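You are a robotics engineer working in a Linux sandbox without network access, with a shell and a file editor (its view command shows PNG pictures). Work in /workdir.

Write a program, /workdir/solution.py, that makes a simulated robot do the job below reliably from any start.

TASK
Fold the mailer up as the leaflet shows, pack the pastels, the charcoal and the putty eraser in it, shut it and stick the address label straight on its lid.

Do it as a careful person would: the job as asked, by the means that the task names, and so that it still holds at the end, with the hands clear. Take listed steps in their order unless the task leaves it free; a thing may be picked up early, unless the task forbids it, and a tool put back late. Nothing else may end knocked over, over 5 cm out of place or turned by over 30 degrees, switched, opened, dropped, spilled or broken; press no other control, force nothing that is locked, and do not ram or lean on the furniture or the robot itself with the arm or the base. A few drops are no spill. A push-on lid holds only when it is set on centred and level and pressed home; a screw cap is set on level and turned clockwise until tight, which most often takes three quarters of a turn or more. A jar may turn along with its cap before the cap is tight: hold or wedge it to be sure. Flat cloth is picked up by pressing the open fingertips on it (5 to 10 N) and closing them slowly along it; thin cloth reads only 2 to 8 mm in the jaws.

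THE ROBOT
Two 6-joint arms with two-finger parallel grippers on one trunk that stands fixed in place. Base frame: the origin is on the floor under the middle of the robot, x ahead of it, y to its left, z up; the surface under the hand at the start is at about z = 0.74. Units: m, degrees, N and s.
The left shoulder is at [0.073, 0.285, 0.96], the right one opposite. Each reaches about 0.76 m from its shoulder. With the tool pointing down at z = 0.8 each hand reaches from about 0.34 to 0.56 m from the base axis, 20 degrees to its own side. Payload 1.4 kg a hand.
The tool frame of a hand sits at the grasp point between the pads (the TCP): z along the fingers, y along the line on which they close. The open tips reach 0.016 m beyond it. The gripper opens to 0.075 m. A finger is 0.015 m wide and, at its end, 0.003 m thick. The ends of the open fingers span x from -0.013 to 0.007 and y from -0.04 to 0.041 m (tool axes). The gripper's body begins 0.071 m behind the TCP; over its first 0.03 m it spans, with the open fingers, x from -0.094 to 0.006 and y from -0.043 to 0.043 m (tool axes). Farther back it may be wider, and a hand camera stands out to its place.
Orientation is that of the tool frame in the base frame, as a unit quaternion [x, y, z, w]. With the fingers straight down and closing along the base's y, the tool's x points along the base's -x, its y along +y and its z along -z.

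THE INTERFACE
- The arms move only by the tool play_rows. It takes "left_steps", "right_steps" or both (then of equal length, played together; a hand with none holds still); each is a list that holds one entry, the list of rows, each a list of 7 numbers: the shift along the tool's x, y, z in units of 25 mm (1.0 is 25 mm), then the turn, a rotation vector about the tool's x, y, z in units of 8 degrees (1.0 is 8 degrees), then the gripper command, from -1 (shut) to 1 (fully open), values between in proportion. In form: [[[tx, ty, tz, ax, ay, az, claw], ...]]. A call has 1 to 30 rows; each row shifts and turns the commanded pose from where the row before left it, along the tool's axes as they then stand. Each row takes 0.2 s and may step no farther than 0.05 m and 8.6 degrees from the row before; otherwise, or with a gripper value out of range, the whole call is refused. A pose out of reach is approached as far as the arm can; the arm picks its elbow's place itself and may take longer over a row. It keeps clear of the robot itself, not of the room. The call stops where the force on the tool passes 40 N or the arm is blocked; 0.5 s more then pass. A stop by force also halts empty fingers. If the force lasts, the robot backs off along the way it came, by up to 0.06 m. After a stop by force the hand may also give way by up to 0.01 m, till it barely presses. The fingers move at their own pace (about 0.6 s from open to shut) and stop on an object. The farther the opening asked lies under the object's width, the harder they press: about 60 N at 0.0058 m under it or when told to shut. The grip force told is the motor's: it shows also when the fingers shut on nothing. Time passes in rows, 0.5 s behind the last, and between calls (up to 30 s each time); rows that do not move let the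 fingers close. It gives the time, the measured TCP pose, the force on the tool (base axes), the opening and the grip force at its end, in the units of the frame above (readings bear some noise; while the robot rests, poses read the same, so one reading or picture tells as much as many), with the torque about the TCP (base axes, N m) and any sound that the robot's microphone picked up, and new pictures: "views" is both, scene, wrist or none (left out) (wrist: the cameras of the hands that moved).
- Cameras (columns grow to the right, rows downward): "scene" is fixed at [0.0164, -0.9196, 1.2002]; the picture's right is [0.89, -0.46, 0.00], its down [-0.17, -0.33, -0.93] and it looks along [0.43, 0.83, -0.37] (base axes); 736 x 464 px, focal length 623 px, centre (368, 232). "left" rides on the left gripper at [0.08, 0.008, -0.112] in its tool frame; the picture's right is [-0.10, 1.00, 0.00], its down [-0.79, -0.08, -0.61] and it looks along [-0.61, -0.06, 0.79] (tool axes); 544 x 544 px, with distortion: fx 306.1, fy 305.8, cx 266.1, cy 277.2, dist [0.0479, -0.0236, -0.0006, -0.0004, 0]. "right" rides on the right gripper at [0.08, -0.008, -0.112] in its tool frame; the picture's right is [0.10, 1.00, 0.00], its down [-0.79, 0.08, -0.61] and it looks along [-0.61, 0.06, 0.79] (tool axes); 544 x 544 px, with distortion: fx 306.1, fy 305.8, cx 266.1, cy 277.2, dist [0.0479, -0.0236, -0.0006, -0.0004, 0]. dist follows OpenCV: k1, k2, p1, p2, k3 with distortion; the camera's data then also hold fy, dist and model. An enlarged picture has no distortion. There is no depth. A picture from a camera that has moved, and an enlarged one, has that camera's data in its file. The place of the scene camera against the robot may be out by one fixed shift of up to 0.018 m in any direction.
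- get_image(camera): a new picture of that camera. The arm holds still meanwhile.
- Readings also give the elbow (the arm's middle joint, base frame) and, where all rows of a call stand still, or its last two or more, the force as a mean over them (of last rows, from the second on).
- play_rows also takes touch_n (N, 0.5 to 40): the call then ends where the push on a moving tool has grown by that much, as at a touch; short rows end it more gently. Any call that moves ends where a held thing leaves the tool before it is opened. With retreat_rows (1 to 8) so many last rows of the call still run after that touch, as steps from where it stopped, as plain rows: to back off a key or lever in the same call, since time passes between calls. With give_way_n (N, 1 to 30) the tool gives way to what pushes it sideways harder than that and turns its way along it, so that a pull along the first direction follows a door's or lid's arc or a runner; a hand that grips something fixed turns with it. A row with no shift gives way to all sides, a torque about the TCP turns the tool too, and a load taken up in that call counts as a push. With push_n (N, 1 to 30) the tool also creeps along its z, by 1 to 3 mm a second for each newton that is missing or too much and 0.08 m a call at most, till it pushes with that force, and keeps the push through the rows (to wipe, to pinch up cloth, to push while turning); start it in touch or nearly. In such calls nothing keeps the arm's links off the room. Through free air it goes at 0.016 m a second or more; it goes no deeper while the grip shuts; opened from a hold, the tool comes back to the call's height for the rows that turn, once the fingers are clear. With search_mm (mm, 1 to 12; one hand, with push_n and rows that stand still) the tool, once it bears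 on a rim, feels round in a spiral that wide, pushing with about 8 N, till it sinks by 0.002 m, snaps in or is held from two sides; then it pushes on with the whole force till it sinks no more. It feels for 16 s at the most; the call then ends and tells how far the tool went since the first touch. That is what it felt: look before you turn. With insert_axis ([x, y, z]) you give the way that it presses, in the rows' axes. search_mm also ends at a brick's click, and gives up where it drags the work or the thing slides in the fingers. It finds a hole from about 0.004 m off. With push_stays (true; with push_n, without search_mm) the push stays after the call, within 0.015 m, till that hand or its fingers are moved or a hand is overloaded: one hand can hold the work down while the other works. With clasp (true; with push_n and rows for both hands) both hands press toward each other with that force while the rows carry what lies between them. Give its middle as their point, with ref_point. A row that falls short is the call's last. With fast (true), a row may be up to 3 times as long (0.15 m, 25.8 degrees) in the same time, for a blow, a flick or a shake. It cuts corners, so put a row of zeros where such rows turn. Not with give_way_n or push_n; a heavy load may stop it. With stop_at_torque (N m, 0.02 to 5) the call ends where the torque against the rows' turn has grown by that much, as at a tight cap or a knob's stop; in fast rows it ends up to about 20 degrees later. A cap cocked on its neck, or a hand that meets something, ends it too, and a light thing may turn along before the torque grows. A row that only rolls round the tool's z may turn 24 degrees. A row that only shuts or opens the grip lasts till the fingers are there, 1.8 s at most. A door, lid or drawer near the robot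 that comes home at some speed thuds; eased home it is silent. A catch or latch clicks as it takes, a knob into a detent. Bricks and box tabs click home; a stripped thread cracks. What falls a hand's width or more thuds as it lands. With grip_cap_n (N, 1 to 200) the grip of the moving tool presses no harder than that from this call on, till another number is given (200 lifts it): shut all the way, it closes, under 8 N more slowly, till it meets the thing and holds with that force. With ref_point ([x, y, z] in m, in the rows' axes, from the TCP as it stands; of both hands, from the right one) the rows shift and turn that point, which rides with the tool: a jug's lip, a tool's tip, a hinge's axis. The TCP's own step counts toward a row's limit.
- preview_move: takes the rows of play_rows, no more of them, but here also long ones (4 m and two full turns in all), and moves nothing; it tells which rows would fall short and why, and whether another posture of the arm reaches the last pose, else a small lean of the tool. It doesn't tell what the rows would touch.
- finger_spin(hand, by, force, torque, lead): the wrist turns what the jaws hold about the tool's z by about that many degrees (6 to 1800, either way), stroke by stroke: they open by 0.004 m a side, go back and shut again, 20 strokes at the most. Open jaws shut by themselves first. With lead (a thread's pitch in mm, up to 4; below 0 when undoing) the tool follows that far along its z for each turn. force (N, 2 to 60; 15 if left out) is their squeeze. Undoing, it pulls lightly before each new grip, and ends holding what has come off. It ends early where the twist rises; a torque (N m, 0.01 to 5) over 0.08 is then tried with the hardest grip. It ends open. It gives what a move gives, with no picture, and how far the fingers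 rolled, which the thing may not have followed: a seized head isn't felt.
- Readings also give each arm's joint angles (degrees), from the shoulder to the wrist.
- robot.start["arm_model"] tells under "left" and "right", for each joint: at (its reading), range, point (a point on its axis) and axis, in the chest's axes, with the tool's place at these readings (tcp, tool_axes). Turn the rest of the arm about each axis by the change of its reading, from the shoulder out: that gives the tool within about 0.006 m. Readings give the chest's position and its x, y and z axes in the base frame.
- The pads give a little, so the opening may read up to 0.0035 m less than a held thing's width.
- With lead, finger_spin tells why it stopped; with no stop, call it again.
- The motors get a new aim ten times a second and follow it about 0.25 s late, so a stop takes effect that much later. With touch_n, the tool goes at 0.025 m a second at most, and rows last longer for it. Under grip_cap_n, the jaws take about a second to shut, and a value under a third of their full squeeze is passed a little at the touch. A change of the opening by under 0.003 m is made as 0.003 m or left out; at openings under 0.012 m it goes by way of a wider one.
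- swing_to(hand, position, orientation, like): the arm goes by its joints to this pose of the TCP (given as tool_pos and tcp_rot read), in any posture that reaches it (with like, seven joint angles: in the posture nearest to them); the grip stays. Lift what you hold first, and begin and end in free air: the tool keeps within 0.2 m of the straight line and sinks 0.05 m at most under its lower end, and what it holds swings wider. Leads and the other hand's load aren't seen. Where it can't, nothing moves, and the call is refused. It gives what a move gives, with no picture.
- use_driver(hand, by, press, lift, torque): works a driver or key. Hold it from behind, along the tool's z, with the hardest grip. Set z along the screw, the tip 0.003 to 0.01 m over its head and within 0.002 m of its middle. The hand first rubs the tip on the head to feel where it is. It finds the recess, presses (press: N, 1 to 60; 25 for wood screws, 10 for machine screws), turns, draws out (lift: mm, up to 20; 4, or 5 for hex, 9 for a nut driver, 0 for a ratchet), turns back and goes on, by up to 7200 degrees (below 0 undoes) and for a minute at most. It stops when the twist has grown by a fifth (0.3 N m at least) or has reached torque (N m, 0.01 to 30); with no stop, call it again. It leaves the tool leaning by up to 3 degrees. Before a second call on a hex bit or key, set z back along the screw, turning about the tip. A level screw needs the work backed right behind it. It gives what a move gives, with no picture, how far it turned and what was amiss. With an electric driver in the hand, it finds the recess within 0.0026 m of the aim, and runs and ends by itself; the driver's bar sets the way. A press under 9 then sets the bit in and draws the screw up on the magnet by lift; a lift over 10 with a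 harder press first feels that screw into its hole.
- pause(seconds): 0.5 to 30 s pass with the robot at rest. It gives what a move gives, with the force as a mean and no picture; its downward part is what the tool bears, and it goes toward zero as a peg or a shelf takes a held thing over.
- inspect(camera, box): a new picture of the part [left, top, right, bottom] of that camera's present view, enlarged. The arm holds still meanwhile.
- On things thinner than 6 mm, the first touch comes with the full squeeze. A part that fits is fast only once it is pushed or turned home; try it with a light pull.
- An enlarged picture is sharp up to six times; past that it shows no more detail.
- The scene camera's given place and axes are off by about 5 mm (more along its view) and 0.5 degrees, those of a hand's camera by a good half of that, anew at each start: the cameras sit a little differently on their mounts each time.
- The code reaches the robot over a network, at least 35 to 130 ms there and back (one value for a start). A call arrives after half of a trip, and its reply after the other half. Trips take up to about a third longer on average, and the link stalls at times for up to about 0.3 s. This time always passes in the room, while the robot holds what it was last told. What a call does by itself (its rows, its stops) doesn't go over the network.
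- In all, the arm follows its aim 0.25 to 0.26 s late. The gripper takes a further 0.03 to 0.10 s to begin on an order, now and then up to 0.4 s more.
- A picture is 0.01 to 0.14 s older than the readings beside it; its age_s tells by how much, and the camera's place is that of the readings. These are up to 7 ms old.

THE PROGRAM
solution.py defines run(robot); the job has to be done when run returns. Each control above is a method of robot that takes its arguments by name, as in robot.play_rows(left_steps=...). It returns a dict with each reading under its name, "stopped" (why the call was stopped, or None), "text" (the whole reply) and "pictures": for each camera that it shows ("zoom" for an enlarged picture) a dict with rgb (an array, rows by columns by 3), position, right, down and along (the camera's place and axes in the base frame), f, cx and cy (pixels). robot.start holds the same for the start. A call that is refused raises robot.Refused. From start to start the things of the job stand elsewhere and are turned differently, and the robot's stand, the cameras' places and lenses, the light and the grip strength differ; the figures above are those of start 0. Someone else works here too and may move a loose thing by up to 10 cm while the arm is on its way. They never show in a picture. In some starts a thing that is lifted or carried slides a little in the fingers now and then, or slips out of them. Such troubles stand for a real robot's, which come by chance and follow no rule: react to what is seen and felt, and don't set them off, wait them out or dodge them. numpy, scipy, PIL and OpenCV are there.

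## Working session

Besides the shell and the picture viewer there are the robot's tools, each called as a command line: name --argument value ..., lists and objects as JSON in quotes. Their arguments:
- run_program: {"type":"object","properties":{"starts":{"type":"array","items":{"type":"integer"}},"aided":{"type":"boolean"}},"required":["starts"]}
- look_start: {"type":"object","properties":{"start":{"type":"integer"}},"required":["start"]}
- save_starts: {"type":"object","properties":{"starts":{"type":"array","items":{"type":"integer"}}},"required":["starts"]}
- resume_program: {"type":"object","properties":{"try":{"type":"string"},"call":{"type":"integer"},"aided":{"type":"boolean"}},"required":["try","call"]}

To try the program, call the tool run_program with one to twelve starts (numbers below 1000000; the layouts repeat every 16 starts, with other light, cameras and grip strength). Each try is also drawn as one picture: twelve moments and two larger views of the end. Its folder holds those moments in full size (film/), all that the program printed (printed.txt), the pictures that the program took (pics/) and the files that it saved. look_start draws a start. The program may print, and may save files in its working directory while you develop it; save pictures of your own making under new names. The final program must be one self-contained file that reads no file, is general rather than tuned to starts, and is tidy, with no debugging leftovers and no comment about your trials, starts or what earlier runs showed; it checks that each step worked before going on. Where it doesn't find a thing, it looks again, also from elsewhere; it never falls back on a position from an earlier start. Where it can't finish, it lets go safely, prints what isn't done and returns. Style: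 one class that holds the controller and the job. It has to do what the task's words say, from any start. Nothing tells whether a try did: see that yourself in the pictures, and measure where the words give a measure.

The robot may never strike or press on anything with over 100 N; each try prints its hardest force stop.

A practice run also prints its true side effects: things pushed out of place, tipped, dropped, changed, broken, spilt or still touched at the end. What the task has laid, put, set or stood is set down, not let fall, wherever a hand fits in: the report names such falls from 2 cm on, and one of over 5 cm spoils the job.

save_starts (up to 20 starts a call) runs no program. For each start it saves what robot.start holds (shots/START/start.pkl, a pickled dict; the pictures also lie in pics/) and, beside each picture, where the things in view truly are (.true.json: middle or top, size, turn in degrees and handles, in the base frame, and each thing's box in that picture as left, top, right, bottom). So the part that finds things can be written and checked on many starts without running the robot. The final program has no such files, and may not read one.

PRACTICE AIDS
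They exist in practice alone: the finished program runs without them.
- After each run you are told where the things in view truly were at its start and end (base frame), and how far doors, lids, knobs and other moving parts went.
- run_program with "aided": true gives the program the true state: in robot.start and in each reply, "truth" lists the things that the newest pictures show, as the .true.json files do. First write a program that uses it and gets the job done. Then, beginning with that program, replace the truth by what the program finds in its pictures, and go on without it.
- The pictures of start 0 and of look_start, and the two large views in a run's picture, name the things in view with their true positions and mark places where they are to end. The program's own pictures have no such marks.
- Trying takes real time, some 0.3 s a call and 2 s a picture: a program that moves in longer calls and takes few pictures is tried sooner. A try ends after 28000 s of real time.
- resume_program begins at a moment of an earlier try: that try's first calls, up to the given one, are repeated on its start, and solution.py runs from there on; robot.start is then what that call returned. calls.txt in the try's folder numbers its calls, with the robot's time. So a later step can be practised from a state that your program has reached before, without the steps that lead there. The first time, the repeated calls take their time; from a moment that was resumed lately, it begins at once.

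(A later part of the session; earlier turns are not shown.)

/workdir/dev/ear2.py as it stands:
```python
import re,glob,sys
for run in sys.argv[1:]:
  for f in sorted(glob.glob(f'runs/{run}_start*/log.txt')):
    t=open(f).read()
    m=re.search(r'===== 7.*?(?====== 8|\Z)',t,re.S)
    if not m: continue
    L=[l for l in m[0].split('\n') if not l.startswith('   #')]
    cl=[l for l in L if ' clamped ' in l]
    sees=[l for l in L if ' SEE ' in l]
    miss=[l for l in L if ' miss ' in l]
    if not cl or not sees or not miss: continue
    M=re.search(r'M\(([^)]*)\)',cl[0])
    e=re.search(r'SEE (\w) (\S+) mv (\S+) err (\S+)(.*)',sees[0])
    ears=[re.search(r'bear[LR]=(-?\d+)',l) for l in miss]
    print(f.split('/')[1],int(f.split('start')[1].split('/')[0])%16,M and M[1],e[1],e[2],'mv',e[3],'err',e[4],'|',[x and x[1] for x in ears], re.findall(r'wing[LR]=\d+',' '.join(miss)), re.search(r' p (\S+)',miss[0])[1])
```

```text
truly, at the start (base frame, m): mailer middle [0.336, -0.048, 0.741], turned -62.0 degrees; pastels middle [0.386, -0.415, 0.757], turned -84.0 degrees; mailer inside top [0.34, -0.046, 0.743], turned -62.0 degrees; charcoal middle [0.311, -0.418, 0.756], turned -90.0 degrees; putty eraser middle [0.248, -0.431, 0.756], turned -79.0 degrees; label middle [0.348, 0.28, 0.815], turned -90.0 degrees; mailer front wall middle [0.253, -0.093, 0.741], turned to 0.0 degrees (shut 90.0, open 0.0); mailer left front ear middle [0.197, 0.015, 0.741], turned to -0.0 degrees (shut 90.0, open 0.0); picking board middle [0.321, -0.418, 0.744], turned -87.0 degrees; mailer left outer wall middle [0.273, 0.07, 0.741], turned to -0.0 degrees (shut 90.0, open 0.0); mailer left wall top middle [0.254, 0.104, 0.741], turned to 0.0 degrees (shut 90.0, open 0.0); mailer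 back wall middle [0.42, -0.003, 0.741], turned to -0.0 degrees (shut 90.0, open 0.0); mailer right front ear middle [0.312, -0.199, 0.741], turned to -0.0 degrees (shut 90.0, open 0.0); mailer left back ear middle [0.361, 0.103, 0.741], turned to 0.0 degrees (shut 90.0, open 0.0); mailer left inner wall middle [0.236, 0.138, 0.741], turned to 0.0 degrees (shut 90.0, open 0.0); mailer right outer wall middle [0.4, -0.166, 0.741], turned to -0.0 degrees (shut 90.0, open 0.0)
truly, at the end (base frame, m): mailer middle [0.381, 0.049, 0.741], turned -101.0 degrees; label middle [0.378, 0.036, 0.812], turned -103.0 degrees; label feeder middle [0.374, 0.28, 0.777], turned -90.0 degrees; picking board middle [0.322, -0.418, 0.744], turned -87.0 degrees; folded orange t-shirt middle [0.372, 0.485, 0.771], turned -89.0 degrees; mailer left wall top middle [0.399, 0.143, 0.813], turned to 88.6 degrees (shut 90.0, open 0.0); folded orange t-shirt middle [0.381, 0.478, 0.75], turned -91.0 degrees; mailer left front ear middle [0.367, 0.149, 0.776], turned to 89.5 degrees (shut 90.0, open 0.0); mailer left outer wall middle [0.4, 0.146, 0.777], turned to 89.6 degrees (shut 90.0, open 0.0); mailer left lid wing middle [0.399, 0.134, 0.784], turned to 90.3 degrees (shut 90.0, open 0.0); mailer left inner wall middle [0.399, 0.139, 0.778], turned to 90.8 degrees (shut 90.0, open 0.0); mailer right wall top middle [0.362, -0.044, 0.813], turned to 85.1 degrees (shut 90.0, open 0.0); mailer lid middle [0.381, 0.049, 0.81], turned to 91.5 degrees (shut 90.0, open 0.0); mailer front wall middle [0.322, 0.061, 0.777], turned to 89.4 degrees (shut 90.0, open 0.0); mailer right outer wall middle [0.361, -0.047, 0.777], turned to 89.6 degrees (shut 90.0, open 0.0); mailer leaflet middle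 [0.629, -0.435, 0.873], turned -90.0 degrees
truly, parts that move: mailer front wall turns from 90 (shut) to 0 (open) degrees: 0 at the start, 0 to 152.3 on the way, 89.4 at the end; mailer left front ear turns from 90 (shut) to 0 (open) degrees: -0 at the start, -49 to 138.7 on the way, 89.5 at the end; mailer left outer wall turns from 90 (shut) to 0 (open) degrees: -0 at the start, -0 to 90.3 on the way, 89.6 at the end; mailer left wall top turns from 90 (shut) to 0 (open) degrees: 0 at the start, -0.6 to 99.2 on the way, 88.6 at the end; mailer back wall turns from 90 (shut) to 0 (open) degrees: -0 at the start, -0 to 144.4 on the way, 90.8 at the end; mailer right front ear turns from 90 (shut) to 0 (open) degrees: -0 at the start, -49 to 149.3 on the way, 89.5 at the end; mailer left back ear turns from 90 (shut) to 0 (open) degrees: 0 at the start, -19 to 146.1 on the way, 89.5 at the end; mailer left inner wall turns from 90 (shut) to 0 (open) degrees: 0 at the start, 0 to 108.3 on the way, 90.8 at the end
The mailer is folded, packed, shut and labelled.

start 195: the program ran to its end; ended at 1431 s after 620 calls; force stops 2, the hardest at 48 N; side effects: none; picture: runs/138_start195/film.png
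truly, at the start (base frame, m): mailer middle [0.345, 0.098, 0.741], turned -106.0 degrees; pastels middle [0.501, -0.347, 0.757], turned -96.0 degrees; mailer inside top [0.349, 0.097, 0.743], turned -106.0 degrees; charcoal middle [0.427, -0.336, 0.756], turned -102.0 degrees; putty eraser middle [0.362, -0.336, 0.756], turned -91.0 degrees; label middle [0.398, 0.43, 0.815], turned -90.0 degrees; mailer front wall middle [0.255, 0.124, 0.741], turned to 0.0 degrees (shut 90.0, open 0.0); mailer back wall middle [0.436, 0.071, 0.741], turned to -0.0 degrees (shut 90.0, open 0.0); mailer left front ear middle [0.29, 0.24, 0.741], turned to -0.0 degrees (shut 90.0, open 0.0); mailer left outer wall middle [0.383, 0.226, 0.741], turned to -0.0 degrees (shut 90.0, open 0.0); mailer right front ear middle [0.222, 0.007, 0.741], turned to -0.0 degrees (shut 90.0, open 0.0); mailer right outer wall middle [0.308, -0.031, 0.741], turned to -0.0 degrees (shut 90.0, open 0.0); mailer right inner wall middle [0.286, -0.105, 0.741], turned to 0.0 degrees (shut 90.0, open 0.0); mailer right wall top middle [0.297, -0.068, 0.741], turned to 0.0 degrees (shut 90.0, open 0.0); mailer left back ear middle [0.469, 0.188, 0.741], turned to 0.0 degrees (shut 90.0, open 0.0); mailer left wall top middle [0.394, 0.264, 0.741], turned to 0.0 degrees (shut 90.0, open 0.0)
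truly, at the end (base frame, m): label middle [0.386, 0.033, 0.812], turned -101.0 degrees; label feeder middle [0.424, 0.43, 0.777], turned -90.0 degrees; picking board middle [0.437, -0.337, 0.744], turned -99.0 degrees; mailer left wall top middle [0.405, 0.132, 0.813], turned to 87.8 degrees (shut 90.0, open 0.0); mailer left inner wall middle [0.404, 0.128, 0.778], turned to 91.6 degrees (shut 90.0, open 0.0); mailer right wall top middle [0.365, -0.054, 0.813], turned to 88.8 degrees (shut 90.0, open 0.0); mailer front wall middle [0.327, 0.051, 0.777], turned to 89.4 degrees (shut 90.0, open 0.0); mailer right outer wall middle [0.364, -0.057, 0.777], turned to 89.6 degrees (shut 90.0, open 0.0); mailer lid middle [0.386, 0.039, 0.81], turned to 91.4 degrees (shut 90.0, open 0.0); mailer right lid wing middle [0.368, -0.047, 0.784], turned to 89.2 degrees (shut 90.0, open 0.0); folded orange t-shirt middle [0.422, 0.635, 0.771], turned -89.0 degrees; folded orange t-shirt middle [0.431, 0.628, 0.75], turned -91.0 degrees; mailer back wall middle [0.442, 0.027, 0.777], turned to 90.9 degrees (shut 90.0, open 0.0); mailer leaflet middle [0.694, -0.281, 0.873], turned -93.0 degrees
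truly, parts that move: mailer front wall turns from 90 (shut) to 0 (open) degrees: 0 at the start, 0 to 154.6 on the way, 89.4 at the end; mailer back wall turns from 90 (shut) to 0 (open) degrees: -0 at the start, -0.1 to 144.1 on the way, 90.9 at the end; mailer left front ear turns from 90 (shut) to 0 (open) degrees: -0 at the start, -56.9 to 150.2 on the way, 89.5 at the end; mailer left outer wall turns from 90 (shut) to 0 (open) degrees: -0 at the start, -0.1 to 90.3 on the way, 89.6 at the end; mailer right front ear turns from 90 (shut) to 0 (open) degrees: -0 at the start, -56.9 to 141.3 on the way, 89.5 at the end; mailer right outer wall turns from 90 (shut) to 0 (open) degrees: -0 at the start, -0.1 to 90.5 on the way, 89.6 at the end; mailer right inner wall turns from 90 (shut) to 0 (open) degrees: 0 at the start, 0 to 109.8 on the way, 90.6 at the end; mailer right wall top turns from 90 (shut) to 0 (open) degrees: 0 at the start, -0.6 to 99 on the way, 88.8 at the end
Trouble: stopped in row 2 (left hand): the force on the tool passed its limit at 40 N (the readings are from after the stop); the commanded pose is now the measured one
Trouble: stopped in row 24 (right hand): the force on the tool passed its limit at 48 N (the readings are from after the stop); the commanded pose is now the measured one
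The mailer is folded, packed, shut and labelled.

start 197: the program ran to its end; ended at 1424 s after 630 calls; force stops 0; side effects: none; picture: runs/138_start197/film.png
truly, at the start (base frame, m): mailer middle [0.252, 0.032, 0.741], turned -72.0 degrees; pastels middle [0.391, -0.285, 0.757], turned -67.0 degrees; mailer inside top [0.256, 0.033, 0.743], turned -72.0 degrees; charcoal middle [0.32, -0.311, 0.756], turned -73.0 degrees; putty eraser middle [0.263, -0.342, 0.756], turned -62.0 degrees; label middle [0.298, 0.38, 0.815], turned -90.0 degrees; mailer right inner wall middle [0.318, -0.168, 0.741], turned to 0.0 degrees (shut 90.0, open 0.0); picking board middle [0.329, -0.307, 0.744], turned -70.0 degrees; mailer back wall middle [0.342, 0.062, 0.741], turned to -0.0 degrees (shut 90.0, open 0.0); mailer right wall top middle [0.306, -0.132, 0.741], turned to 0.0 degrees (shut 90.0, open 0.0); mailer front wall middle [0.162, 0.002, 0.741], turned to -0.0 degrees (shut 90.0, open 0.0); mailer right outer wall middle [0.294, -0.095, 0.741], turned to -0.0 degrees (shut 90.0, open 0.0); mailer right back ear middle [0.378, -0.054, 0.741], turned to 0.0 degrees (shut 90.0, open 0.0); mailer left outer wall middle [0.21, 0.159, 0.741], turned to -0.0 degrees (shut 90.0, open 0.0); mailer left back ear middle [0.302, 0.177, 0.741], turned to 0.0 degrees (shut 90.0, open 0.0); mailer right front ear middle [0.202, -0.112, 0.741], turned to -0.0 degrees (shut 90.0, open 0.0)
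truly, at the end (base frame, m): mailer middle [0.386, 0.046, 0.741], turned -103.0 degrees; label middle [0.386, 0.038, 0.812], turned -102.0 degrees; label feeder middle [0.324, 0.38, 0.777], turned -90.0 degrees; picking board middle [0.337, -0.324, 0.744], turned -77.0 degrees; mailer left wall top middle [0.407, 0.139, 0.813], turned to 87.2 degrees (shut 90.0, open 0.0); mailer left front ear middle [0.374, 0.146, 0.776], turned to 89.5 degrees (shut 90.0, open 0.0); mailer left outer wall middle [0.407, 0.142, 0.777], turned to 89.6 degrees (shut 90.0, open 0.0); mailer left inner wall middle [0.406, 0.135, 0.778], turned to 92.2 degrees (shut 90.0, open 0.0); mailer left lid wing middle [0.406, 0.129, 0.784], turned to 92.2 degrees (shut 90.0, open 0.0); mailer leaflet middle [0.585, -0.333, 0.873], turned -91.0 degrees; folded orange t-shirt middle [0.322, 0.585, 0.771], turned -89.0 degrees; folded orange t-shirt middle [0.331, 0.578, 0.75], turned -91.0 degrees; mailer right wall top middle [0.365, -0.047, 0.813], turned to 88.6 degrees (shut 90.0, open 0.0); mailer front wall middle [0.328, 0.059, 0.777], turned to 89.4 degrees (shut 90.0, open 0.0); mailer lid middle [0.386, 0.046, 0.81], turned to 91.5 degrees (shut 90.0, open 0.0); mailer right outer wall middle [0.364, -0.051, 0.777], turned to 89.6 degrees (shut 90.0, open 0.0)
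truly, parts that move: mailer right inner wall turns from 90 (shut) to 0 (open) degrees: 0 at the start, 0 to 107.9 on the way, 90.8 at the end; mailer back wall turns from 90 (shut) to 0 (open) degrees: -0 at the start, -0 to 147.3 on the way, 90.8 at the end; mailer right wall top turns from 90 (shut) to 0 (open) degrees: 0 at the start, 0 to 99.2 on the way, 88.6 at the end; mailer front wall turns from 90 (shut) to 0 (open) degrees: -0 at the start, -0 to 152.1 on the way, 89.4 at the end; mailer right outer wall turns from 90 (shut) to 0 (open) degrees: -0 at the start, -0.1 to 90.3 on the way, 89.6 at the end; mailer right back ear turns from 90 (shut) to 0 (open) degrees: 0 at the start, -27.1 to 147.5 on the way, 89.5 at the end; mailer left outer wall turns from 90 (shut) to 0 (open) degrees: -0 at the start, -0 to 90.3 on the way, 89.6 at the end; mailer left back ear turns from 90 (shut) to 0 (open) degrees: 0 at the start, -12.9 to 139.2 on the way, 89.5 at the end
Trouble: the fingers don't hold the pastels
The mailer is folded, packed, shut and labelled.

start 199: the program ran to its end; ended at 1613 s after 650 calls; force stops 2, the hardest at 54 N; side effects: none; picture: runs/138_start199/film.png
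truly, at the start (base frame, m): mailer middle [0.454, -0.063, 0.741], turned -57.0 degrees; pastels middle [0.541, -0.469, 0.757], turned -108.0 degrees; mailer inside top [0.458, -0.061, 0.743], turned -57.0 degrees; charcoal middle [0.471, -0.442, 0.756], turned -114.0 degrees; putty eraser middle [0.408, -0.429, 0.756], turned -103.0 degrees; label middle [0.448, 0.33, 0.815], turned -90.0 degrees; label feeder middle [0.474, 0.33, 0.777], turned -90.0 degrees; folded orange t-shirt middle [0.472, 0.535, 0.771], turned -89.0 degrees; folded orange t-shirt middle [0.481, 0.528, 0.75], turned -91.0 degrees; mailer right front ear middle [0.442, -0.215, 0.741], turned to -0.0 degrees (shut 90.0, open 0.0); mailer front wall middle [0.375, -0.114, 0.741], turned to 0.0 degrees (shut 90.0, open 0.0); mailer left inner wall middle [0.34, 0.115, 0.741], turned to 0.0 degrees (shut 90.0, open 0.0); picking board middle [0.48, -0.446, 0.744], turned -111.0 degrees; mailer right outer wall middle [0.527, -0.175, 0.741], turned to -0.0 degrees (shut 90.0, open 0.0); mailer left wall top middle [0.361, 0.083, 0.741], turned to 0.0 degrees (shut 90.0, open 0.0); mailer right wall top middle [0.548, -0.208, 0.741], turned to 0.0 degrees (shut 90.0, open 0.0)
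truly, at the end (base frame, m): mailer middle [0.36, -0.01, 0.741], turned -84.0 degrees; pastels middle [0.343, -0.018, 0.752], turned -81.0 degrees; charcoal middle [0.396, 0.015, 0.751], turned -83.0 degrees; putty eraser middle [0.357, -0.083, 0.751], turned 9.0 degrees; mailer right lid wing middle [0.408, -0.099, 0.87], turned to 76.4 degrees (shut 90.0, open 0.0); mailer right wall top middle [0.374, -0.15, 0.802], turned to 48.9 degrees (shut 90.0, open 0.0); mailer right inner wall middle [0.371, -0.115, 0.812], turned to 66.6 degrees (shut 90.0, open 0.0); mailer right front ear middle [0.338, -0.108, 0.775], turned to 90.7 degrees (shut 90.0, open 0.0); mailer right outer wall middle [0.372, -0.129, 0.77], turned to 53.1 degrees (shut 90.0, open 0.0); mailer tuck flap middle [0.397, -0.007, 0.942], turned to 62.3 degrees (shut 90.0, open 0.0); mailer right back ear middle [0.404, -0.103, 0.777], turned to 87.0 degrees (shut 90.0, open 0.0); mailer lid middle [0.424, -0.004, 0.87], turned to 2.1 degrees (shut 90.0, open 0.0); mailer front wall middle [0.302, -0.016, 0.777], turned to 90.9 degrees (shut 90.0, open 0.0); mailer back wall middle [0.421, -0.004, 0.777], turned to 86.8 degrees (shut 90.0, open 0.0); mailer left wall top middle [0.346, 0.131, 0.801], turned to 48.3 degrees (shut 90.0, open 0.0); mailer left lid wing middle [0.389, 0.087, 0.87], turned to 74.1 degrees (shut 90.0, open 0.0)
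truly, parts that move: mailer right front ear turns from 90 (shut) to 0 (open) degrees: -0 at the start, -50.3 to 151.5 on the way, 90.7 at the end; mailer front wall turns from 90 (shut) to 0 (open) degrees: 0 at the start, 0 to 152.7 on the way, 90.9 at the end; mailer left inner wall turns from 90 (shut) to 0 (open) degrees: 0 at the start, 0 to 109.8 on the way, 67.9 at the end; mailer right outer wall turns from 90 (shut) to 0 (open) degrees: -0 at the start, -0.2 to 90.3 on the way, 53.1 at the end; mailer left wall top turns from 90 (shut) to 0 (open) degrees: 0 at the start, 0 to 99.2 on the way, 48.3 at the end; mailer right wall top turns from 90 (shut) to 0 (open) degrees: 0 at the start, -0.3 to 99 on the way, 48.9 at the end; mailer left outer wall turns from 90 (shut) to 0 (open) degrees: -0 at the start, -0.1 to 90.3 on the way, 51.6 at the end; mailer left back ear turns from 90 (shut) to 0 (open) degrees: 0 at the start, -18.9 to 144.9 on the way, 88.3 at the end
Trouble: the fingers have missed the front panel
Trouble: the mailer isn't seen where it was
Trouble: the mailer isn't seen where it was
Trouble: the mailer isn't seen where it was
Trouble: the mailer isn't seen where it was
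Trouble: the mailer isn't seen where it was
Trouble: stopped in row 5 (right hand): the force on the tool passed its limit at 54 N (the readings are from after the stop); the commanded pose is now the measured one
Trouble: stopped in row 5 (right hand): the force on the tool passed its limit at 50 N (the readings are from after the stop); the commanded pose is now the measured one
Not done: shut the lid; lay the label on the lid; press the label on

start 202: the program ran to its end; ended at 1351 s after 592 calls; force stops 0; side effects: none; picture: runs/138_start202/film.png
truly, at the start (base frame, m): mailer middle [0.3, 0.011, 0.741], turned -95.0 degrees; pastels middle [0.39, -0.435, 0.757], turned -91.0 degrees; mailer inside top [0.304, 0.011, 0.743], turned -95.0 degrees; charcoal middle [0.315, -0.43, 0.756], turned -97.0 degrees; putty eraser middle [0.251, -0.436, 0.756], turned -86.0 degrees; label middle [0.298, 0.33, 0.815], turned -90.0 degrees; mailer front wall middle [0.206, 0.019, 0.741], turned to 0.0 degrees (shut 90.0, open 0.0); mailer right inner wall middle [0.283, -0.199, 0.741], turned to 0.0 degrees (shut 90.0, open 0.0); mailer right outer wall middle [0.289, -0.123, 0.741], turned to -0.0 degrees (shut 90.0, open 0.0); mailer right front ear middle [0.197, -0.102, 0.741], turned to -0.0 degrees (shut 90.0, open 0.0); mailer right wall top middle [0.286, -0.161, 0.741], turned to 0.0 degrees (shut 90.0, open 0.0); mailer back wall middle [0.394, 0.003, 0.741], turned to -0.0 degrees (shut 90.0, open 0.0); mailer right back ear middle [0.383, -0.118, 0.741], turned to 0.0 degrees (shut 90.0, open 0.0); picking board middle [0.325, -0.431, 0.744], turned -94.0 degrees; mailer left front ear middle [0.217, 0.14, 0.741], turned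 to -0.0 degrees (shut 90.0, open 0.0); mailer left outer wall middle [0.311, 0.145, 0.741], turned to -0.0 degrees (shut 90.0, open 0.0)
truly, at the end (base frame, m): mailer middle [0.388, 0.046, 0.741], turned -103.0 degrees; label middle [0.391, 0.043, 0.812], turned -103.0 degrees; label feeder middle [0.324, 0.33, 0.777], turned -90.0 degrees; picking board middle [0.325, -0.431, 0.744], turned -94.0 degrees; mailer left wall top middle [0.409, 0.138, 0.813], turned to 87.6 degrees (shut 90.0, open 0.0); folded orange t-shirt middle [0.322, 0.535, 0.771], turned -89.0 degrees; mailer left front ear middle [0.377, 0.146, 0.776], turned to 89.5 degrees (shut 90.0, open 0.0); folded orange t-shirt middle [0.331, 0.528, 0.75], turned -91.0 degrees; mailer left outer wall middle [0.41, 0.142, 0.777], turned to 89.6 degrees (shut 90.0, open 0.0); mailer left lid wing middle [0.408, 0.13, 0.784], turned to 90.5 degrees (shut 90.0, open 0.0); mailer left inner wall middle [0.408, 0.135, 0.778], turned to 91.8 degrees (shut 90.0, open 0.0); mailer leaflet middle [0.583, -0.383, 0.873], turned -91.0 degrees; mailer right wall top middle [0.366, -0.047, 0.813], turned to 87.1 degrees (shut 90.0, open 0.0); mailer front wall middle [0.33, 0.059, 0.777], turned to 89.3 degrees (shut 90.0, open 0.0); mailer lid middle [0.388, 0.046, 0.81], turned to 91.3 degrees (shut 90.0, open 0.0); mailer right outer wall middle [0.365, -0.05, 0.777], turned to 89.6 degrees (shut 90.0, open 0.0)
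truly, parts that move: mailer front wall turns from 90 (shut) to 0 (open) degrees: 0 at the start, 0 to 155.7 on the way, 89.3 at the end; mailer right inner wall turns from 90 (shut) to 0 (open) degrees: 0 at the start, 0 to 110.4 on the way, 92.3 at the end; mailer right outer wall turns from 90 (shut) to 0 (open) degrees: -0 at the start, -0 to 90.3 on the way, 89.6 at the end; mailer right front ear turns from 90 (shut) to 0 (open) degrees: -0 at the start, -60.4 to 147.9 on the way, 89.5 at the end; mailer right wall top turns from 90 (shut) to 0 (open) degrees: 0 at the start, -0.1 to 99.1 on the way, 87.1 at the end; mailer back wall turns from 90 (shut) to 0 (open) degrees: -0 at the start, -0.1 to 145.5 on the way, 91 at the end; mailer right back ear turns from 90 (shut) to 0 (open) degrees: 0 at the start, -21.8 to 141.1 on the way, 89.5 at the end; mailer left front ear turns from 90 (shut) to 0 (open) degrees: -0 at the start, -60.4 to 139.7 on the way, 89.5 at the end
The mailer is folded, packed, shut and labelled.

start 203: the program ran to its end; ended at 1344 s after 587 calls; force stops 0; side effects: none; picture: runs/138_start203/film.png
truly, at the start (base frame, m): mailer middle [0.353, 0.055, 0.741], turned -94.0 degrees; pastels middle [0.438, -0.364, 0.757], turned -88.0 degrees; mailer inside top [0.357, 0.055, 0.743], turned -94.0 degrees; charcoal middle [0.363, -0.362, 0.756], turned -94.0 degrees; putty eraser middle [0.299, -0.371, 0.756], turned -83.0 degrees; label middle [0.398, 0.38, 0.815], turned -90.0 degrees; mailer front wall middle [0.259, 0.062, 0.741], turned to -0.0 degrees (shut 90.0, open 0.0); mailer left front ear middle [0.268, 0.183, 0.741], turned to 0.0 degrees (shut 90.0, open 0.0); mailer right front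 ear middle [0.252, -0.06, 0.741], turned to -0.0 degrees (shut 90.0, open 0.0); picking board middle [0.373, -0.362, 0.744], turned -91.0 degrees; mailer left outer wall middle [0.362, 0.189, 0.741], turned to 0.0 degrees (shut 90.0, open 0.0); mailer right outer wall middle [0.344, -0.078, 0.741], turned to -0.0 degrees (shut 90.0, open 0.0); mailer back wall middle [0.447, 0.049, 0.741], turned to 0.0 degrees (shut 90.0, open 0.0); mailer left wall top middle [0.364, 0.228, 0.741], turned to 0.0 degrees (shut 90.0, open 0.0); mailer right wall top middle [0.342, -0.117, 0.741], turned to 0.0 degrees (shut 90.0, open 0.0); mailer left back ear middle [0.454, 0.17, 0.741], turned to 0.0 degrees (shut 90.0, open 0.0)
truly, at the end (base frame, m): label middle [0.381, 0.041, 0.812], turned -103.0 degrees; label feeder middle [0.424, 0.38, 0.777], turned -90.0 degrees; picking board middle [0.373, -0.362, 0.744], turned -91.0 degrees; mailer left wall top middle [0.404, 0.145, 0.813], turned to 87.5 degrees (shut 90.0, open 0.0); mailer left inner wall middle [0.403, 0.141, 0.778], turned to 91.9 degrees (shut 90.0, open 0.0); mailer lid middle [0.383, 0.052, 0.81], turned to 91.5 degrees (shut 90.0, open 0.0); mailer front wall middle [0.325, 0.065, 0.777], turned to 89.4 degrees (shut 90.0, open 0.0); folded orange t-shirt middle [0.422, 0.585, 0.771], turned -89.0 degrees; mailer right wall top middle [0.362, -0.041, 0.813], turned to 89.0 degrees (shut 90.0, open 0.0); folded orange t-shirt middle [0.431, 0.578, 0.75], turned -91.0 degrees; mailer right outer wall middle [0.361, -0.044, 0.777], turned to 89.6 degrees (shut 90.0, open 0.0); mailer right lid wing middle [0.365, -0.034, 0.784], turned to 89.2 degrees (shut 90.0, open 0.0); mailer back wall middle [0.44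, 0.039, 0.777], turned to 90.8 degrees (shut 90.0, open 0.0); mailer leaflet middle [0.679, -0.335, 0.873], turned -90.0 degrees
truly, parts that move: mailer front wall turns from 90 (shut) to 0 (open) degrees: -0 at the start, -0 to 152.4 on the way, 89.4 at the end; mailer left front ear turns from 90 (shut) to 0 (open) degrees: 0 at the start, -49.5 to 149.8 on the way, 89.5 at the end; mailer right front ear turns from 90 (shut) to 0 (open) degrees: -0 at the start, -49.5 to 144.6 on the way, 89.5 at the end; mailer left outer wall turns from 90 (shut) to 0 (open) degrees: 0 at the start, -0.3 to 90.3 on the way, 89.6 at the end; mailer right outer wall turns from 90 (shut) to 0 (open) degrees: -0 at the start, -0 to 90.2 on the way, 89.6 at the end; mailer back wall turns from 90 (shut) to 0 (open) degrees: 0 at the start, 0 to 147.5 on the way, 90.8 at the end; mailer left wall top turns from 90 (shut) to 0 (open) degrees: 0 at the start, -0.1 to 98.9 on the way, 87.5 at the end; mailer right wall top turns from 90 (shut) to 0 (open) degrees: 0 at the start, -0.3 to 99 on the way, 89 at the end
The mailer is folded, packed, shut and labelled.

start 204: the program ran to its end; ended at 1394 s after 609 calls; force stops 0; side effects: none; picture: runs/138_start204/film.png
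truly, at the start (base frame, m): mailer middle [0.253, 0.022, 0.741], turned -96.0 degrees; pastels middle [0.37, -0.406, 0.757], turned -90.0 degrees; mailer inside top [0.257, 0.021, 0.743], turned -96.0 degrees; charcoal middle [0.295, -0.401, 0.756], turned -96.0 degrees; putty eraser middle [0.231, -0.408, 0.756], turned -85.0 degrees; label middle [0.298, 0.38, 0.815], turned -90.0 degrees; picking board middle [0.305, -0.402, 0.744], turned -93.0 degrees; mailer back wall middle [0.347, 0.013, 0.741], turned to -0.0 degrees (shut 90.0, open 0.0); mailer front wall middle [0.159, 0.031, 0.741], turned to -0.0 degrees (shut 90.0, open 0.0); mailer left outer wall middle [0.266, 0.155, 0.741], turned to -0.0 degrees (shut 90.0, open 0.0); mailer right inner wall middle [0.232, -0.188, 0.741], turned to 0.0 degrees (shut 90.0, open 0.0); mailer left back ear middle [0.357, 0.134, 0.741], turned to 0.0 degrees (shut 90.0, open 0.0); mailer left front ear middle [0.172, 0.152, 0.741], turned to -0.0 degrees (shut 90.0, open 0.0); mailer right outer wall middle [0.24, -0.112, 0.741], turned to -0.0 degrees (shut 90.0, open 0.0); mailer left wall top middle [0.269, 0.194, 0.741], turned to 0.0 degrees (shut 90.0, open 0.0); mailer right back ear middle [0.334, -0.108, 0.741], turned to 0.0 degrees (shut 90.0, open 0.0)
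truly, at the end (base frame, m): mailer middle [0.395, 0.043, 0.741], turned -102.0 degrees; label middle [0.398, 0.041, 0.812], turned -102.0 degrees; label feeder middle [0.324, 0.38, 0.777], turned -90.0 degrees; picking board middle [0.302, -0.404, 0.744], turned -93.0 degrees; mailer left wall top middle [0.415, 0.136, 0.813], turned to 88.1 degrees (shut 90.0, open 0.0); mailer left front ear middle [0.383, 0.143, 0.776], turned to 89.5 degrees (shut 90.0, open 0.0); mailer left outer wall middle [0.415, 0.14, 0.777], turned to 89.6 degrees (shut 90.0, open 0.0); mailer left lid wing middle [0.414, 0.127, 0.784], turned to 91.3 degrees (shut 90.0, open 0.0); mailer left inner wall middle [0.414, 0.133, 0.778], turned to 91.4 degrees (shut 90.0, open 0.0); mailer leaflet middle [0.584, -0.333, 0.873], turned -91.0 degrees; folded orange t-shirt middle [0.322, 0.585, 0.771], turned -89.0 degrees; folded orange t-shirt middle [0.331, 0.578, 0.75], turned -91.0 degrees; mailer right wall top middle [0.375, -0.05, 0.813], turned to 88.6 degrees (shut 90.0, open 0.0); mailer front wall middle [0.337, 0.056, 0.777], turned to 89.4 degrees (shut 90.0, open 0.0); mailer lid middle [0.395, 0.043, 0.81], turned to 91.5 degrees (shut 90.0, open 0.0); mailer right outer wall middle [0.374, -0.053, 0.777], turned to 89.6 degrees (shut 90.0, open 0.0)
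truly, parts that move: mailer back wall turns from 90 (shut) to 0 (open) degrees: -0 at the start, -0 to 146.7 on the way, 90.8 at the end; mailer front wall turns from 90 (shut) to 0 (open) degrees: -0 at the start, -0 to 152.4 on the way, 89.4 at the end; mailer left outer wall turns from 90 (shut) to 0 (open) degrees: -0 at the start, -0.9 to 90.3 on the way, 89.6 at the end; mailer right inner wall turns from 90 (shut) to 0 (open) degrees: 0 at the start, 0 to 107.7 on the way, 90.8 at the end; mailer left back ear turns from 90 (shut) to 0 (open) degrees: 0 at the start, -11.9 to 138.8 on the way, 89.5 at the end; mailer left front ear turns from 90 (shut) to 0 (open) degrees: -0 at the start, -49.5 to 147.2 on the way, 89.5 at the end; mailer right outer wall turns from 90 (shut) to 0 (open) degrees: -0 at the start, -0 to 90.3 on the way, 89.6 at the end; mailer left wall top turns from 90 (shut) to 0 (open) degrees: 0 at the start, 0 to 99 on the way, 88.1 at the end
The mailer is folded, packed, shut and labelled.

start 205: the program ran to its end; ended at 1464 s after 645 calls; force stops 2, the hardest at 40 N; side effects: none; picture: runs/138_start205/film.png
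truly, at the start (base frame, m): mailer middle [0.376, 0.023, 0.741], turned -99.0 degrees; pastels middle [0.502, -0.299, 0.757], turned -73.0 degrees; mailer inside top [0.38, 0.023, 0.743], turned -99.0 degrees; charcoal middle [0.429, -0.317, 0.756], turned -79.0 degrees; putty eraser middle [0.369, -0.342, 0.756], turned -68.0 degrees; label middle [0.398, 0.38, 0.815], turned -90.0 degrees; mailer front wall middle [0.283, 0.038, 0.741], turned to 0.0 degrees (shut 90.0, open 0.0); mailer left front ear middle [0.303, 0.158, 0.741], turned to -0.0 degrees (shut 90.0, open 0.0); mailer right front ear middle [0.265, -0.082, 0.741], turned to -0.0 degrees (shut 90.0, open 0.0); mailer left outer wall middle [0.397, 0.156, 0.741], turned to -0.0 degrees (shut 90.0, open 0.0); mailer right outer wall middle [0.355, -0.109, 0.741], turned to -0.0 degrees (shut 90.0, open 0.0); mailer right inner wall middle [0.343, -0.185, 0.741], turned to 0.0 degrees (shut 90.0, open 0.0); mailer right wall top middle [0.349, -0.147, 0.741], turned to 0.0 degrees (shut 90.0, open 0.0); mailer back wall middle [0.469, 0.008, 0.741], turned to -0.0 degrees (shut 90.0, open 0.0); mailer left wall top middle [0.403, 0.194, 0.741], turned to 0.0 degrees (shut 90.0, open 0.0); mailer left back ear middle [0.487, 0.129, 0.741], turned to 0.0 degrees (shut 90.0, open 0.0)
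truly, at the end (base frame, m): label middle [0.381, 0.034, 0.812], turned -101.0 degrees; label feeder middle [0.424, 0.38, 0.777], turned -90.0 degrees; picking board middle [0.439, -0.315, 0.744], turned -76.0 degrees; mailer left wall top middle [0.401, 0.138, 0.813], turned to 88.3 degrees (shut 90.0, open 0.0); mailer left inner wall middle [0.4, 0.135, 0.778], turned to 91.1 degrees (shut 90.0, open 0.0); mailer right wall top middle [0.365, -0.049, 0.813], turned to 88.7 degrees (shut 90.0, open 0.0); folded orange t-shirt middle [0.422, 0.585, 0.771], turned -89.0 degrees; mailer lid middle [0.383, 0.045, 0.81], turned to 91.5 degrees (shut 90.0, open 0.0); mailer front wall middle [0.324, 0.056, 0.777], turned to 89.4 degrees (shut 90.0, open 0.0); folded orange t-shirt middle [0.431, 0.578, 0.75], turned -91.0 degrees; mailer right outer wall middle [0.364, -0.052, 0.777], turned to 89.6 degrees (shut 90.0, open 0.0); mailer right lid wing middle [0.368, -0.041, 0.784], turned to 90.6 degrees (shut 90.0, open 0.0); mailer back wall middle [0.44, 0.034, 0.777], turned to 90.8 degrees (shut 90.0, open 0.0); mailer leaflet middle [0.682, -0.336, 0.873], turned -91.0 degrees
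truly, parts that move: mailer front wall turns from 90 (shut) to 0 (open) degrees: 0 at the start, 0 to 152.5 on the way, 89.4 at the end; mailer left front ear turns from 90 (shut) to 0 (open) degrees: -0 at the start, -49.7 to 149.6 on the way, 89.5 at the end; mailer right front ear turns from 90 (shut) to 0 (open) degrees: -0 at the start, -49.7 to 141.9 on the way, 89.5 at the end; mailer left outer wall turns from 90 (shut) to 0 (open) degrees: -0 at the start, -0.2 to 90.2 on the way, 89.6 at the end; mailer right outer wall turns from 90 (shut) to 0 (open) degrees: -0 at the start, -0 to 90.3 on the way, 89.6 at the end; mailer right inner wall turns from 90 (shut) to 0 (open) degrees: 0 at the start, 0 to 106.8 on the way, 90.8 at the end; mailer right wall top turns from 90 (shut) to 0 (open) degrees: 0 at the start, 0 to 99.2 on the way, 88.7 at the end; mailer back wall turns from 90 (shut) to 0 (open) degrees: -0 at the start, -0 to 146.3 on the way, 90.8 at the end
Trouble: stopped in row 1 (left hand): the force on the tool passed its limit at 40 N (the readings are from after the stop); the commanded pose is now the measured one
Trouble: stopped in row 1 (left hand): the force on the tool passed its limit at 40 N (the readings are from after the stop); the commanded pose is now the measured one
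The mailer is folded, packed, shut and labelled.

start 207: the program ran to its end; ended at 1432 s after 621 calls; force stops 0; side effects: none; picture: runs/138_start207/film.png
truly, at the start (base frame, m): mailer middle [0.332, 0.062, 0.741], turned -100.0 degrees; pastels middle [0.384, -0.338, 0.757], turned -84.0 degrees; mailer inside top [0.336, 0.062, 0.743], turned -100.0 degrees; charcoal middle [0.309, -0.342, 0.756], turned -90.0 degrees; putty eraser middle [0.245, -0.356, 0.756], turned -79.0 degrees; label middle [0.298, 0.38, 0.815], turned -90.0 degrees; mailer front wall middle [0.24, 0.08, 0.741], turned to 0.0 degrees (shut 90.0, open 0.0); picking board middle [0.319, -0.342, 0.744], turned -87.0 degrees; mailer right front ear middle [0.219, -0.04, 0.741], turned to -0.0 degrees (shut 90.0, open 0.0); mailer right outer wall middle [0.308, -0.069, 0.741], turned to -0.0 degrees (shut 90.0, open 0.0); mailer right inner wall middle [0.294, -0.145, 0.741], turned to 0.0 degrees (shut 90.0, open 0.0); mailer back wall middle [0.425, 0.045, 0.741], turned to -0.0 degrees (shut 90.0, open 0.0); mailer right wall top middle [0.301, -0.108, 0.741], turned to 0.0 degrees (shut 90.0, open 0.0); mailer left front ear middle [0.263, 0.199, 0.741], turned to -0.0 degrees (shut 90.0, open 0.0); mailer right back ear middle [0.402, -0.074, 0.741], turned to 0.0 degrees (shut 90.0, open 0.0); mailer left outer wall middle [0.357, 0.194, 0.741], turned to -0.0 degrees (shut 90.0, open 0.0)
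truly, at the end (base frame, m): mailer middle [0.396, 0.041, 0.741], turned -103.0 degrees; label middle [0.402, 0.04, 0.812], turned -102.0 degrees; label feeder middle [0.324, 0.38, 0.777], turned -90.0 degrees; picking board middle [0.319, -0.342, 0.744], turned -87.0 degrees; mailer left wall top middle [0.417, 0.134, 0.813], turned to 87.6 degrees (shut 90.0, open 0.0); mailer left front ear middle [0.385, 0.141, 0.776], turned to 89.5 degrees (shut 90.0, open 0.0); mailer leaflet middle [0.582, -0.334, 0.873], turned -91.0 degrees; mailer left outer wall middle [0.418, 0.137, 0.777], turned to 89.6 degrees (shut 90.0, open 0.0); mailer left lid wing middle [0.417, 0.126, 0.784], turned to 89.9 degrees (shut 90.0, open 0.0); mailer left inner wall middle [0.416, 0.13, 0.778], turned to 91.8 degrees (shut 90.0, open 0.0); folded orange t-shirt middle [0.322, 0.585, 0.771], turned -89.0 degrees; folded orange t-shirt middle [0.331, 0.578, 0.75], turned -91.0 degrees; mailer right wall top middle [0.376, -0.052, 0.813], turned to 89.4 degrees (shut 90.0, open 0.0); mailer front wall middle [0.338, 0.054, 0.777], turned to 89.4 degrees (shut 90.0, open 0.0); mailer lid middle [0.397, 0.041, 0.81], turned to 91.4 degrees (shut 90.0, open 0.0); mailer right outer wall middle [0.375, -0.055, 0.777], turned to 89.6 degrees (shut 90.0, open 0.0)
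truly, parts that move: mailer front wall turns from 90 (shut) to 0 (open) degrees: 0 at the start, 0 to 152.7 on the way, 89.4 at the end; mailer right front ear turns from 90 (shut) to 0 (open) degrees: -0 at the start, -50.5 to 137.7 on the way, 89.5 at the end; mailer right outer wall turns from 90 (shut) to 0 (open) degrees: -0 at the start, -0 to 90.3 on the way, 89.6 at the end; mailer right inner wall turns from 90 (shut) to 0 (open) degrees: 0 at the start, 0 to 109.2 on the way, 90 at the end; mailer back wall turns from 90 (shut) to 0 (open) degrees: -0 at the start, -0 to 145.4 on the way, 90.9 at the end; mailer right wall top turns from 90 (shut) to 0 (open) degrees: 0 at the start, -0.4 to 99.2 on the way, 89.4 at the end; mailer left front ear turns from 90 (shut) to 0 (open) degrees: -0 at the start, -50.5 to 144.6 on the way, 89.5 at the end; mailer right back ear turns from 90 (shut) to 0 (open) degrees: 0 at the start, -21.7 to 147.5 on the way, 89.5 at the end
The mailer is folded, packed, shut and labelled.
```

```bash
cd /workdir; cp -r dev bak/dev_138; python3 dev/ear2.py 138 | cut -c1-150; awk '/===== 12/{f=1} f' runs/138_start199/log.txt | grep -v "hardest press" | cut -c1-230 | head -90
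```

```text
138_start191 15 0.337,0.067,0.743,-95.0,t1 r 0.75/291 mv 3.3,1.7,-0.7 err 1,-10,0 | ['141'] [] 67.7,34.5,44.3
138_start192 0 0.372,-0.055,0.742,-90.0,t1 l 0.81/275 mv -2.2,-1.5,-0.4 err 3,-3,-0 | ['147'] [] -65.7,34.1,45.7
138_start193 1 0.377,0.132,0.742,-94.0,t0 r 0.80/307 mv 0.8,0.8,0.5 err 1,-6,0 | ['147'] [] 65.2,32.8,46.0
138_start194 2 0.361,-0.083,0.742,-89.0,t1 l 0.82/280 mv -0.5,-2.6,-0.2 err 7,6,-1 | ['146'] [] -66.3,33.1,46.0
138_start195 3 0.362,0.12,0.742,-94.0,t0 r 0.80/287 mv 4.5,-3.1,0.0 err -3,5,0 | ['146'] [] 66.5,33.2,44.8
138_start197 5 0.339,0.069,0.742,-93.0,t1 r 0.74/310 mv 0.6,-0.1,0.3 err 3,3,-1 | ['147'] [] 65.6,33.4,45.0
138_start199 7 0.365,-0.05,0.743,-88.0,t1 l 0.74/289 mv -11.3,-3.9,1.0 err 7,1,-1 | ['145'] [] -65.5,32.9,44.7
138_start202 10 0.337,0.022,0.742,-93.0,t0 r 0.87/273 mv -1.5,-0.6,-0.1 err -0,-3,-1 | ['141'] [] 67.6,34.1,44.8
138_start203 11 0.363,0.075,0.742,-92.0,t0 r 0.81/295 mv -5.5,-2.0,0.8 err 6,6,-1 | ['145'] [] 66.9,33.9,45.2
138_start204 12 0.337,0.068,0.743,-93.0,t2 r 0.82/288 mv 0.7,-2.0,0.5 err 3,-10,-0 | ['139'] [] 67.3,32.8,44.7
138_start205 13 0.367,0.07,0.742,-92.0,t0 r 0.88/306 mv -0.7,1.6,0.9 err -1,5,-1 | ['144'] [] 65.2,33.9,44.4
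138_start207 15 0.335,0.069,0.742,-95.0,t1 r 0.83/265 mv 0.8,-0.4,-0.7 err 1,-10,0 | ['148'] [] 64.6,36.0,46.6
===== 12 fold the tuck flap call 418 t 944.5 23:32:31
422 pinched l p -43.1,-58.8,48.7 d -2,-1,-1 F -3,-4,2 g2 
424 clamped l p -46.3,-60.1,45.9 d -24,-12,-18 F -4,1,22 g2 M(0.39,-0.016,0.742,-89.0,t0) 
427 pinched r p 14.9,99.8,201.2 d 1,3,2 F -2,6,4 g2 M(0.391,-0.016,0.741,-89.0,t0) lid=-19 tuck=30
428 carried r p 15.4,94.3,173.7 d 6,-7,-34 F -2,2,7 g2 back=89 lid=-28 tuck=109
429 bent r p 15.0,94.4,174.0 d 6,-7,-34 F -1,2,8 g2 innerL=108
430 carried r p 14.7,42.6,197.9 d 1,-2,-2 F 2,3,-1 g2 M(0.391,-0.016,0.743,-89.0,t1) back=91 front=90 lid=-7 tuck=74
435 SEE r 0.90/244 mv -2.3,0.9,0.1 err 6,0,-1 lid=-15 tuck=65 topL=86(70) innerL=93(107)
===== 13 fold the right wing call 435 t 1004.8 23:35:16
437 SEE r 0.91/245 mv -0.5,0.1,-0.0 err 6,0,-1 lid=-15 topL=86(70) innerL=93(107)
441 squeezed r p 58.6,51.4,131.2 d -6,-7,2 F 8,2,1 g18 M(0.396,-0.011,0.743,-86.0,t1) innerL=106 lid=-2 tuck=68 wingR=152
443 free r p 162.4,47.7,147.3 d 1,-2,-0 F -3,-4,0 g55 M(0.396,-0.01,0.742,-85.0,t0) front=89 wingR=91
446 SEE r 0.73/284 mv -1.0,1.7,1.1 err 5,-0,-1 lid=-2(-4) wingR=92 topL=86(70) innerL=93(105)
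===== 14 fold the left wing call 446 t 1050.5 23:37:48
453 pinched r p 44.7,-62.5,48.2 d 0,3,-1 F 2,-3,1 g2 M(0.392,-0.011,0.742,-86.0,t0) lid=-4
456 clamped r p 45.5,-58.0,45.5 d 19,-15,-10 F 2,-1,20 g2 M(0.392,-0.016,0.742,-88.0,t1) 
458 SEE l 0.86/168 mv -1.9,-1.8,1.0 err 7,-4,-1 lid=-1(-4)
462 squeezed l p -56.6,51.4,133.5 d 4,-6,-0 F -9,-2,0 g20 M(0.396,-0.024,0.743,-92.0,t1) lid=1 topL=72 tuck=64 wingL=149
464 free l p -164.4,48.5,145.1 d 2,-2,2 F 1,-3,-1 g55 M(0.396,-0.024,0.742,-92.0,t0) wingL=89
467 SEE l 0.83/214 mv 3.0,2.9,-0.8 err 8,-3,-0 lid=-1 wingR=97(91) innerL=93(74) wingL=89
===== 15 shut the lid call 467 t 1121.9 23:41:17
473 SEE r 0.83/264 mv -3.3,-0.3,0.1 err 5,-4,-1 lid=-3(-6)
476 lowered r p -6.2,-18.2,181.4 d 2,0,2 F -3,4,2 g0 M(0.396,-0.023,0.741,-91.0,t0) innerL=74 lid=16 tuck=76
479 backed l p 6.2,40.8,121.9 d -1,-8,2 F 3,9,0 g0 M(0.388,-0.023,0.741,-91.0,t0) bearL=88 innerL=63 tuck=77
480 tuck42 l p 4.6,25.3,103.6 d -1,-4,2 F 2,5,-0 g0 M(0.36,-0.021,0.741,-85.0,t0) innerL=68 lid=11 tuck=65 wingL=88
480 tuck r p -2.0,-57.1,136.4 d -1,2,3 F 0,0,2 g0 
481 SEE r 0.61/257 mv -3.0,-35.1,6.0 err 2,-3,-1 lid=12 tuck=80(65) innerL=93(68)
491 SEE r 0.68/326 mv 1.2,-5.9,1.6 err 4,-3,-1 lid=6(3)
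495 pinched r p 43.2,-60.0,47.3 d 2,0,0 F 2,-2,3 g2 M(0.351,-0.022,0.741,-84.0,t0) fearL=86 lid=3
498 clamped r p 47.0,-60.8,44.4 d 18,-12,-9 F -2,1,19 g2 M(0.389,-0.021,0.742,-89.0,t0) 
500 SEE l 0.53/251 mv -10.2,-2.5,-0.3 err -7,-1,-1 lid=16(2) wingL=79(88)
504 squeezed l p -48.3,46.8,132.7 d 2,2,1 F -2,1,0 g20 innerL=67 wingL=149
506 free l p -163.4,49.8,145.2 d 1,-3,2 F 2,-5,0 g52 topL=51 wingL=89
509 SEE l 0.49/265 mv 0.9,-1.1,-0.1 err -6,-3,-1 lid=12(0) wingL=106(89)
516 pinched l p -22.6,-33.0,67.6 d -22,-27,-20 F -0,2,12 g0 M(0.414,-0.074,0.743,-90.0,t2) bearL=87 innerL=66 lid=-1 outerL=51 tuck=54
516 TROUBLE the fingers have missed the front panel ['shut:1737', 'tuck_in:1718', 'fold_wing:1656', 'squeeze_wing:1636', 'clamp:1267', 'pinch_front:1260', 'pinch:1222', 'require:708']
521 SEE r no fit
521 TROUBLE the mailer isn't seen where it was ['side_view:943', 'locate:936', 'require:708']
524 SEE l 0.55/250 mv 70.0,39.6,-3.7 err 7,-2,-1 lid=-16 fearR=90(84) topR=86(48) innerR=93(61) wingR=94(89) fearL=90(84) bearL=90(86) outerL=90(52) topL=86(44) innerL=93(66) wingL=106(78)
528 pinched l p -33.3,-54.6,59.6 d -12,-5,-12 F -2,-2,19 g2 M(0.432,-0.078,0.742,-94.0,t0) back=80 bearL=86 fearL=90 fearR=88 innerL=65 lid=-2 topL=43 wingL=78
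533 clamped l p -35.5,-47.4,52.4 d -27,-23,-18 F -5,-0,24 g2 M(0.412,-0.022,0.742,-92.0,t0) back=78 fearR=88 front=84 innerL=64 innerR=61 outerL=50
538 SEE r 0.47/337 mv 15.4,13.1,-2.0 err 19,-8,0 front=89(85) lid=-15(-2) tuck=61(54) outerR=90(51) topR=86(48) innerR=93(61) wingR=94(89)
541 lowered r p -5.2,-18.3,180.4 d 1,0,3 F -3,3,1 g0 M(0.412,-0.022,0.741,-92.0,t0) back=85 fearR=89 front=86 innerR=63 lid=2 topR=54 tuck=65 wingR=89
544 backed l p 4.0,32.1,121.8 d 2,0,2 F 4,7,1 g0 M(0.425,-0.135,0.741,-99.0,t0) back=82 topL=52 tuck=71 wingL=89
545 tuck42 l p 4.4,20.6,103.5 d -0,1,2 F 2,7,0 g0 M(0.425,-0.14,0.741,-100.0,t0) lid=3 tuck=82
545 tuck r p -2.6,-56.7,136.3 d -0,1,3 F 1,-1,1 g0 
546 SEE r no fit
546 TROUBLE the mailer isn't seen where it was ['shut:1737', 'tuck_in:1712', 'locate:936', 'require:708']
556 SEE r 0.54/306 mv 106.4,15.8,-8.6 err 9,-8,-1 front=89(86) lid=-11(3) tuck=68(65) outerR=90(52) topR=86(48) innerR=93(64) wingL=97(89)
560 pinched l p -45.9,-56.5,50.9 d 1,-3,-3 F -1,-2,2 g2 M(0.422,-0.14,0.742,-100.0,t0) back=80 front=88 innerL=64 lid=2
565 clamped l p -37.5,-53.5,47.6 d -25,-17,-13 F -2,-1,18 g3 M(0.398,-0.03,0.742,-91.0,t0) front=87
570 SEE r 0.47/359 mv 21.5,7.9,-1.4 err 16,0,-0 back=90(80) lid=-4(2) outerR=90(51) topR=86(48) innerR=93(64) wingR=86(90)
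573 lowered r p -6.9,-16.7,183.4 d 2,-1,-0 F -3,4,2 g0 M(0.398,-0.03,0.741,-91.0,t0) back=90 innerL=64 innerR=64 lid=9 tuck=84 wingR=90
576 backed l p 4.6,38.7,122.7 d 1,-6,1 F -5,-6,-0 g0 M(0.384,-0.03,0.741,-85.0,t0) bearL=87 bearR=87 wingL=87 wingR=88
577 tuck42 l p 5.7,29.4,115.0 d -2,-8,-10 F -6,-1,13 g0 M(0.378,-0.03,0.741,-84.0,t0) fearR=89 innerL=73 innerR=73 lid=13 tuck=75 wingL=84 wingR=86
577 tuck r p -3.5,-57.0,137.2 d 1,2,2 F 1,-0,3 g0 
578 SEE r 0.70/258 mv -6.2,-26.3,6.3 err 9,-7,-1 lid=18(13) tuck=69(75) innerR=93(73) innerL=93(73) wingL=102(84)
588 SEE r 0.51/319 mv -3.4,-3.8,0.6 err 6,-4,-1 lid=12(3) outerR=90(52) topR=86(49) innerR=93(69) wingR=81(84)
592 pinched r p 43.6,-58.9,49.7 d 1,-1,-2 F -2,2,2 g2 M(0.367,-0.03,0.741,-83.0,t0) back=91 bearR=88 front=89 innerR=69 lid=3 outerR=52 topR=49 wingR=84
596 clamped r p 47.2,-66.9,45.5 d 18,-6,-10 F 0,0,23 g2 M(0.382,-0.018,0.741,-89.0,t0) back=86 bearR=87 front=91 innerR=67
598 SEE l no fit
598 TROUBLE the mailer isn't seen where it was ['shut:1737', 'tuck_in:1718', 'fold_wing:1656', 'squeeze_wing:1637', 'side_view:943', 'locate:936', 'require:708']
604 SEE r 0.61/308 mv 5.2,-0.4,0.3 err 12,8,-1 back=90(84) lid=-7(2) outerR=90(52) topR=86(49) innerR=93(65) wingR=94(84)
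607 SEE r 0.61/290 mv -0.8,0.2,-0.0 err 11,8,-1 back=90(84) lid=-8(2) outerR=90(52) topR=86(49) innerR=93(65) wingR=94(84)
610 lowered r p -5.9,-15.4,184.5 d 1,-3,-1 F -2,3,2 g0 back=92 innerL=66 innerR=65 lid=9 tuck=81 wingL=81
613 backed l p 4.9,38.9,121.8 d 1,-7,2 F 2,8,0 g0 M(0.38,-0.018,0.741,-88.0,t0) bearL=88 bearR=88 wingR=83
614 tuck42 l p 5.3,27.3,114.2 d -1,-6,-9 F -2,6,15 g0 M(0.371,-0.018,0.741,-86.0,t0) innerL=73 innerR=73 lid=12 tuck=77 wingL=78 wingR=80
614 tuck r p -3.3,-57.4,137.1 d 1,2,2 F -0,0,2 g0 
615 SEE r 0.64/273 mv -6.8,-13.4,2.1 err 5,5,-2 lid=18(12) innerR=93(73) wingR=94(80) innerL=93(73) wingL=97(78)
625 SEE r no fit
625 TROUBLE the mailer isn't seen where it was ['side_view:943', 'locate:936', 'require:708']
628 SEE l no fit
628 TROUBLE the mailer isn't seen where it was ['side_view:943', 'locate:936', 'require:708']
   # 631 play_rows stopped in row 5 (right hand): the force on the tool passed its limit at 54 N (the readings are from after the stop); the commanded pose is now the measured one stopped in row 5 (right hand): the force on the to
631 TROUBLE stopped in row 5 (right hand): the force on the tool passed its limit at 54 N (the readings are from after the stop); the commanded pose is now the measured one ['shut:1737', 'tuck_in:1718', 'fold_wing:1656', 'squeeze_
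639 SEE r 0.50/363 mv 8.4,-16.4,1.7 err 22,-2,-2 lid=7(2) tuck=66(62) outerR=90(53) topR=86(49) innerR=93(67) wingR=84(76)
   # 642 play_rows stopped in row 5 (right hand): the force on the tool passed its limit at 50 N (the readings are from after the stop); the commanded pose is now the measured one stopped in row 5 (right hand): the force on the to
642 TROUBLE stopped in row 5 (right hand): the force on the tool passed its limit at 50 N (the readings are from after the stop); the commanded pose is now the measured one ['shut:1737', 'tuck_in:1697', 'clamp:1267', 'pinch_front:
650 SEE r 0.65/271 mv -3.5,5.7,1.2 err 18,4,-1 lid=2 tuck=66(62) outerR=90(53) topR=86(49) innerR=93(67) wingR=85(76)
```

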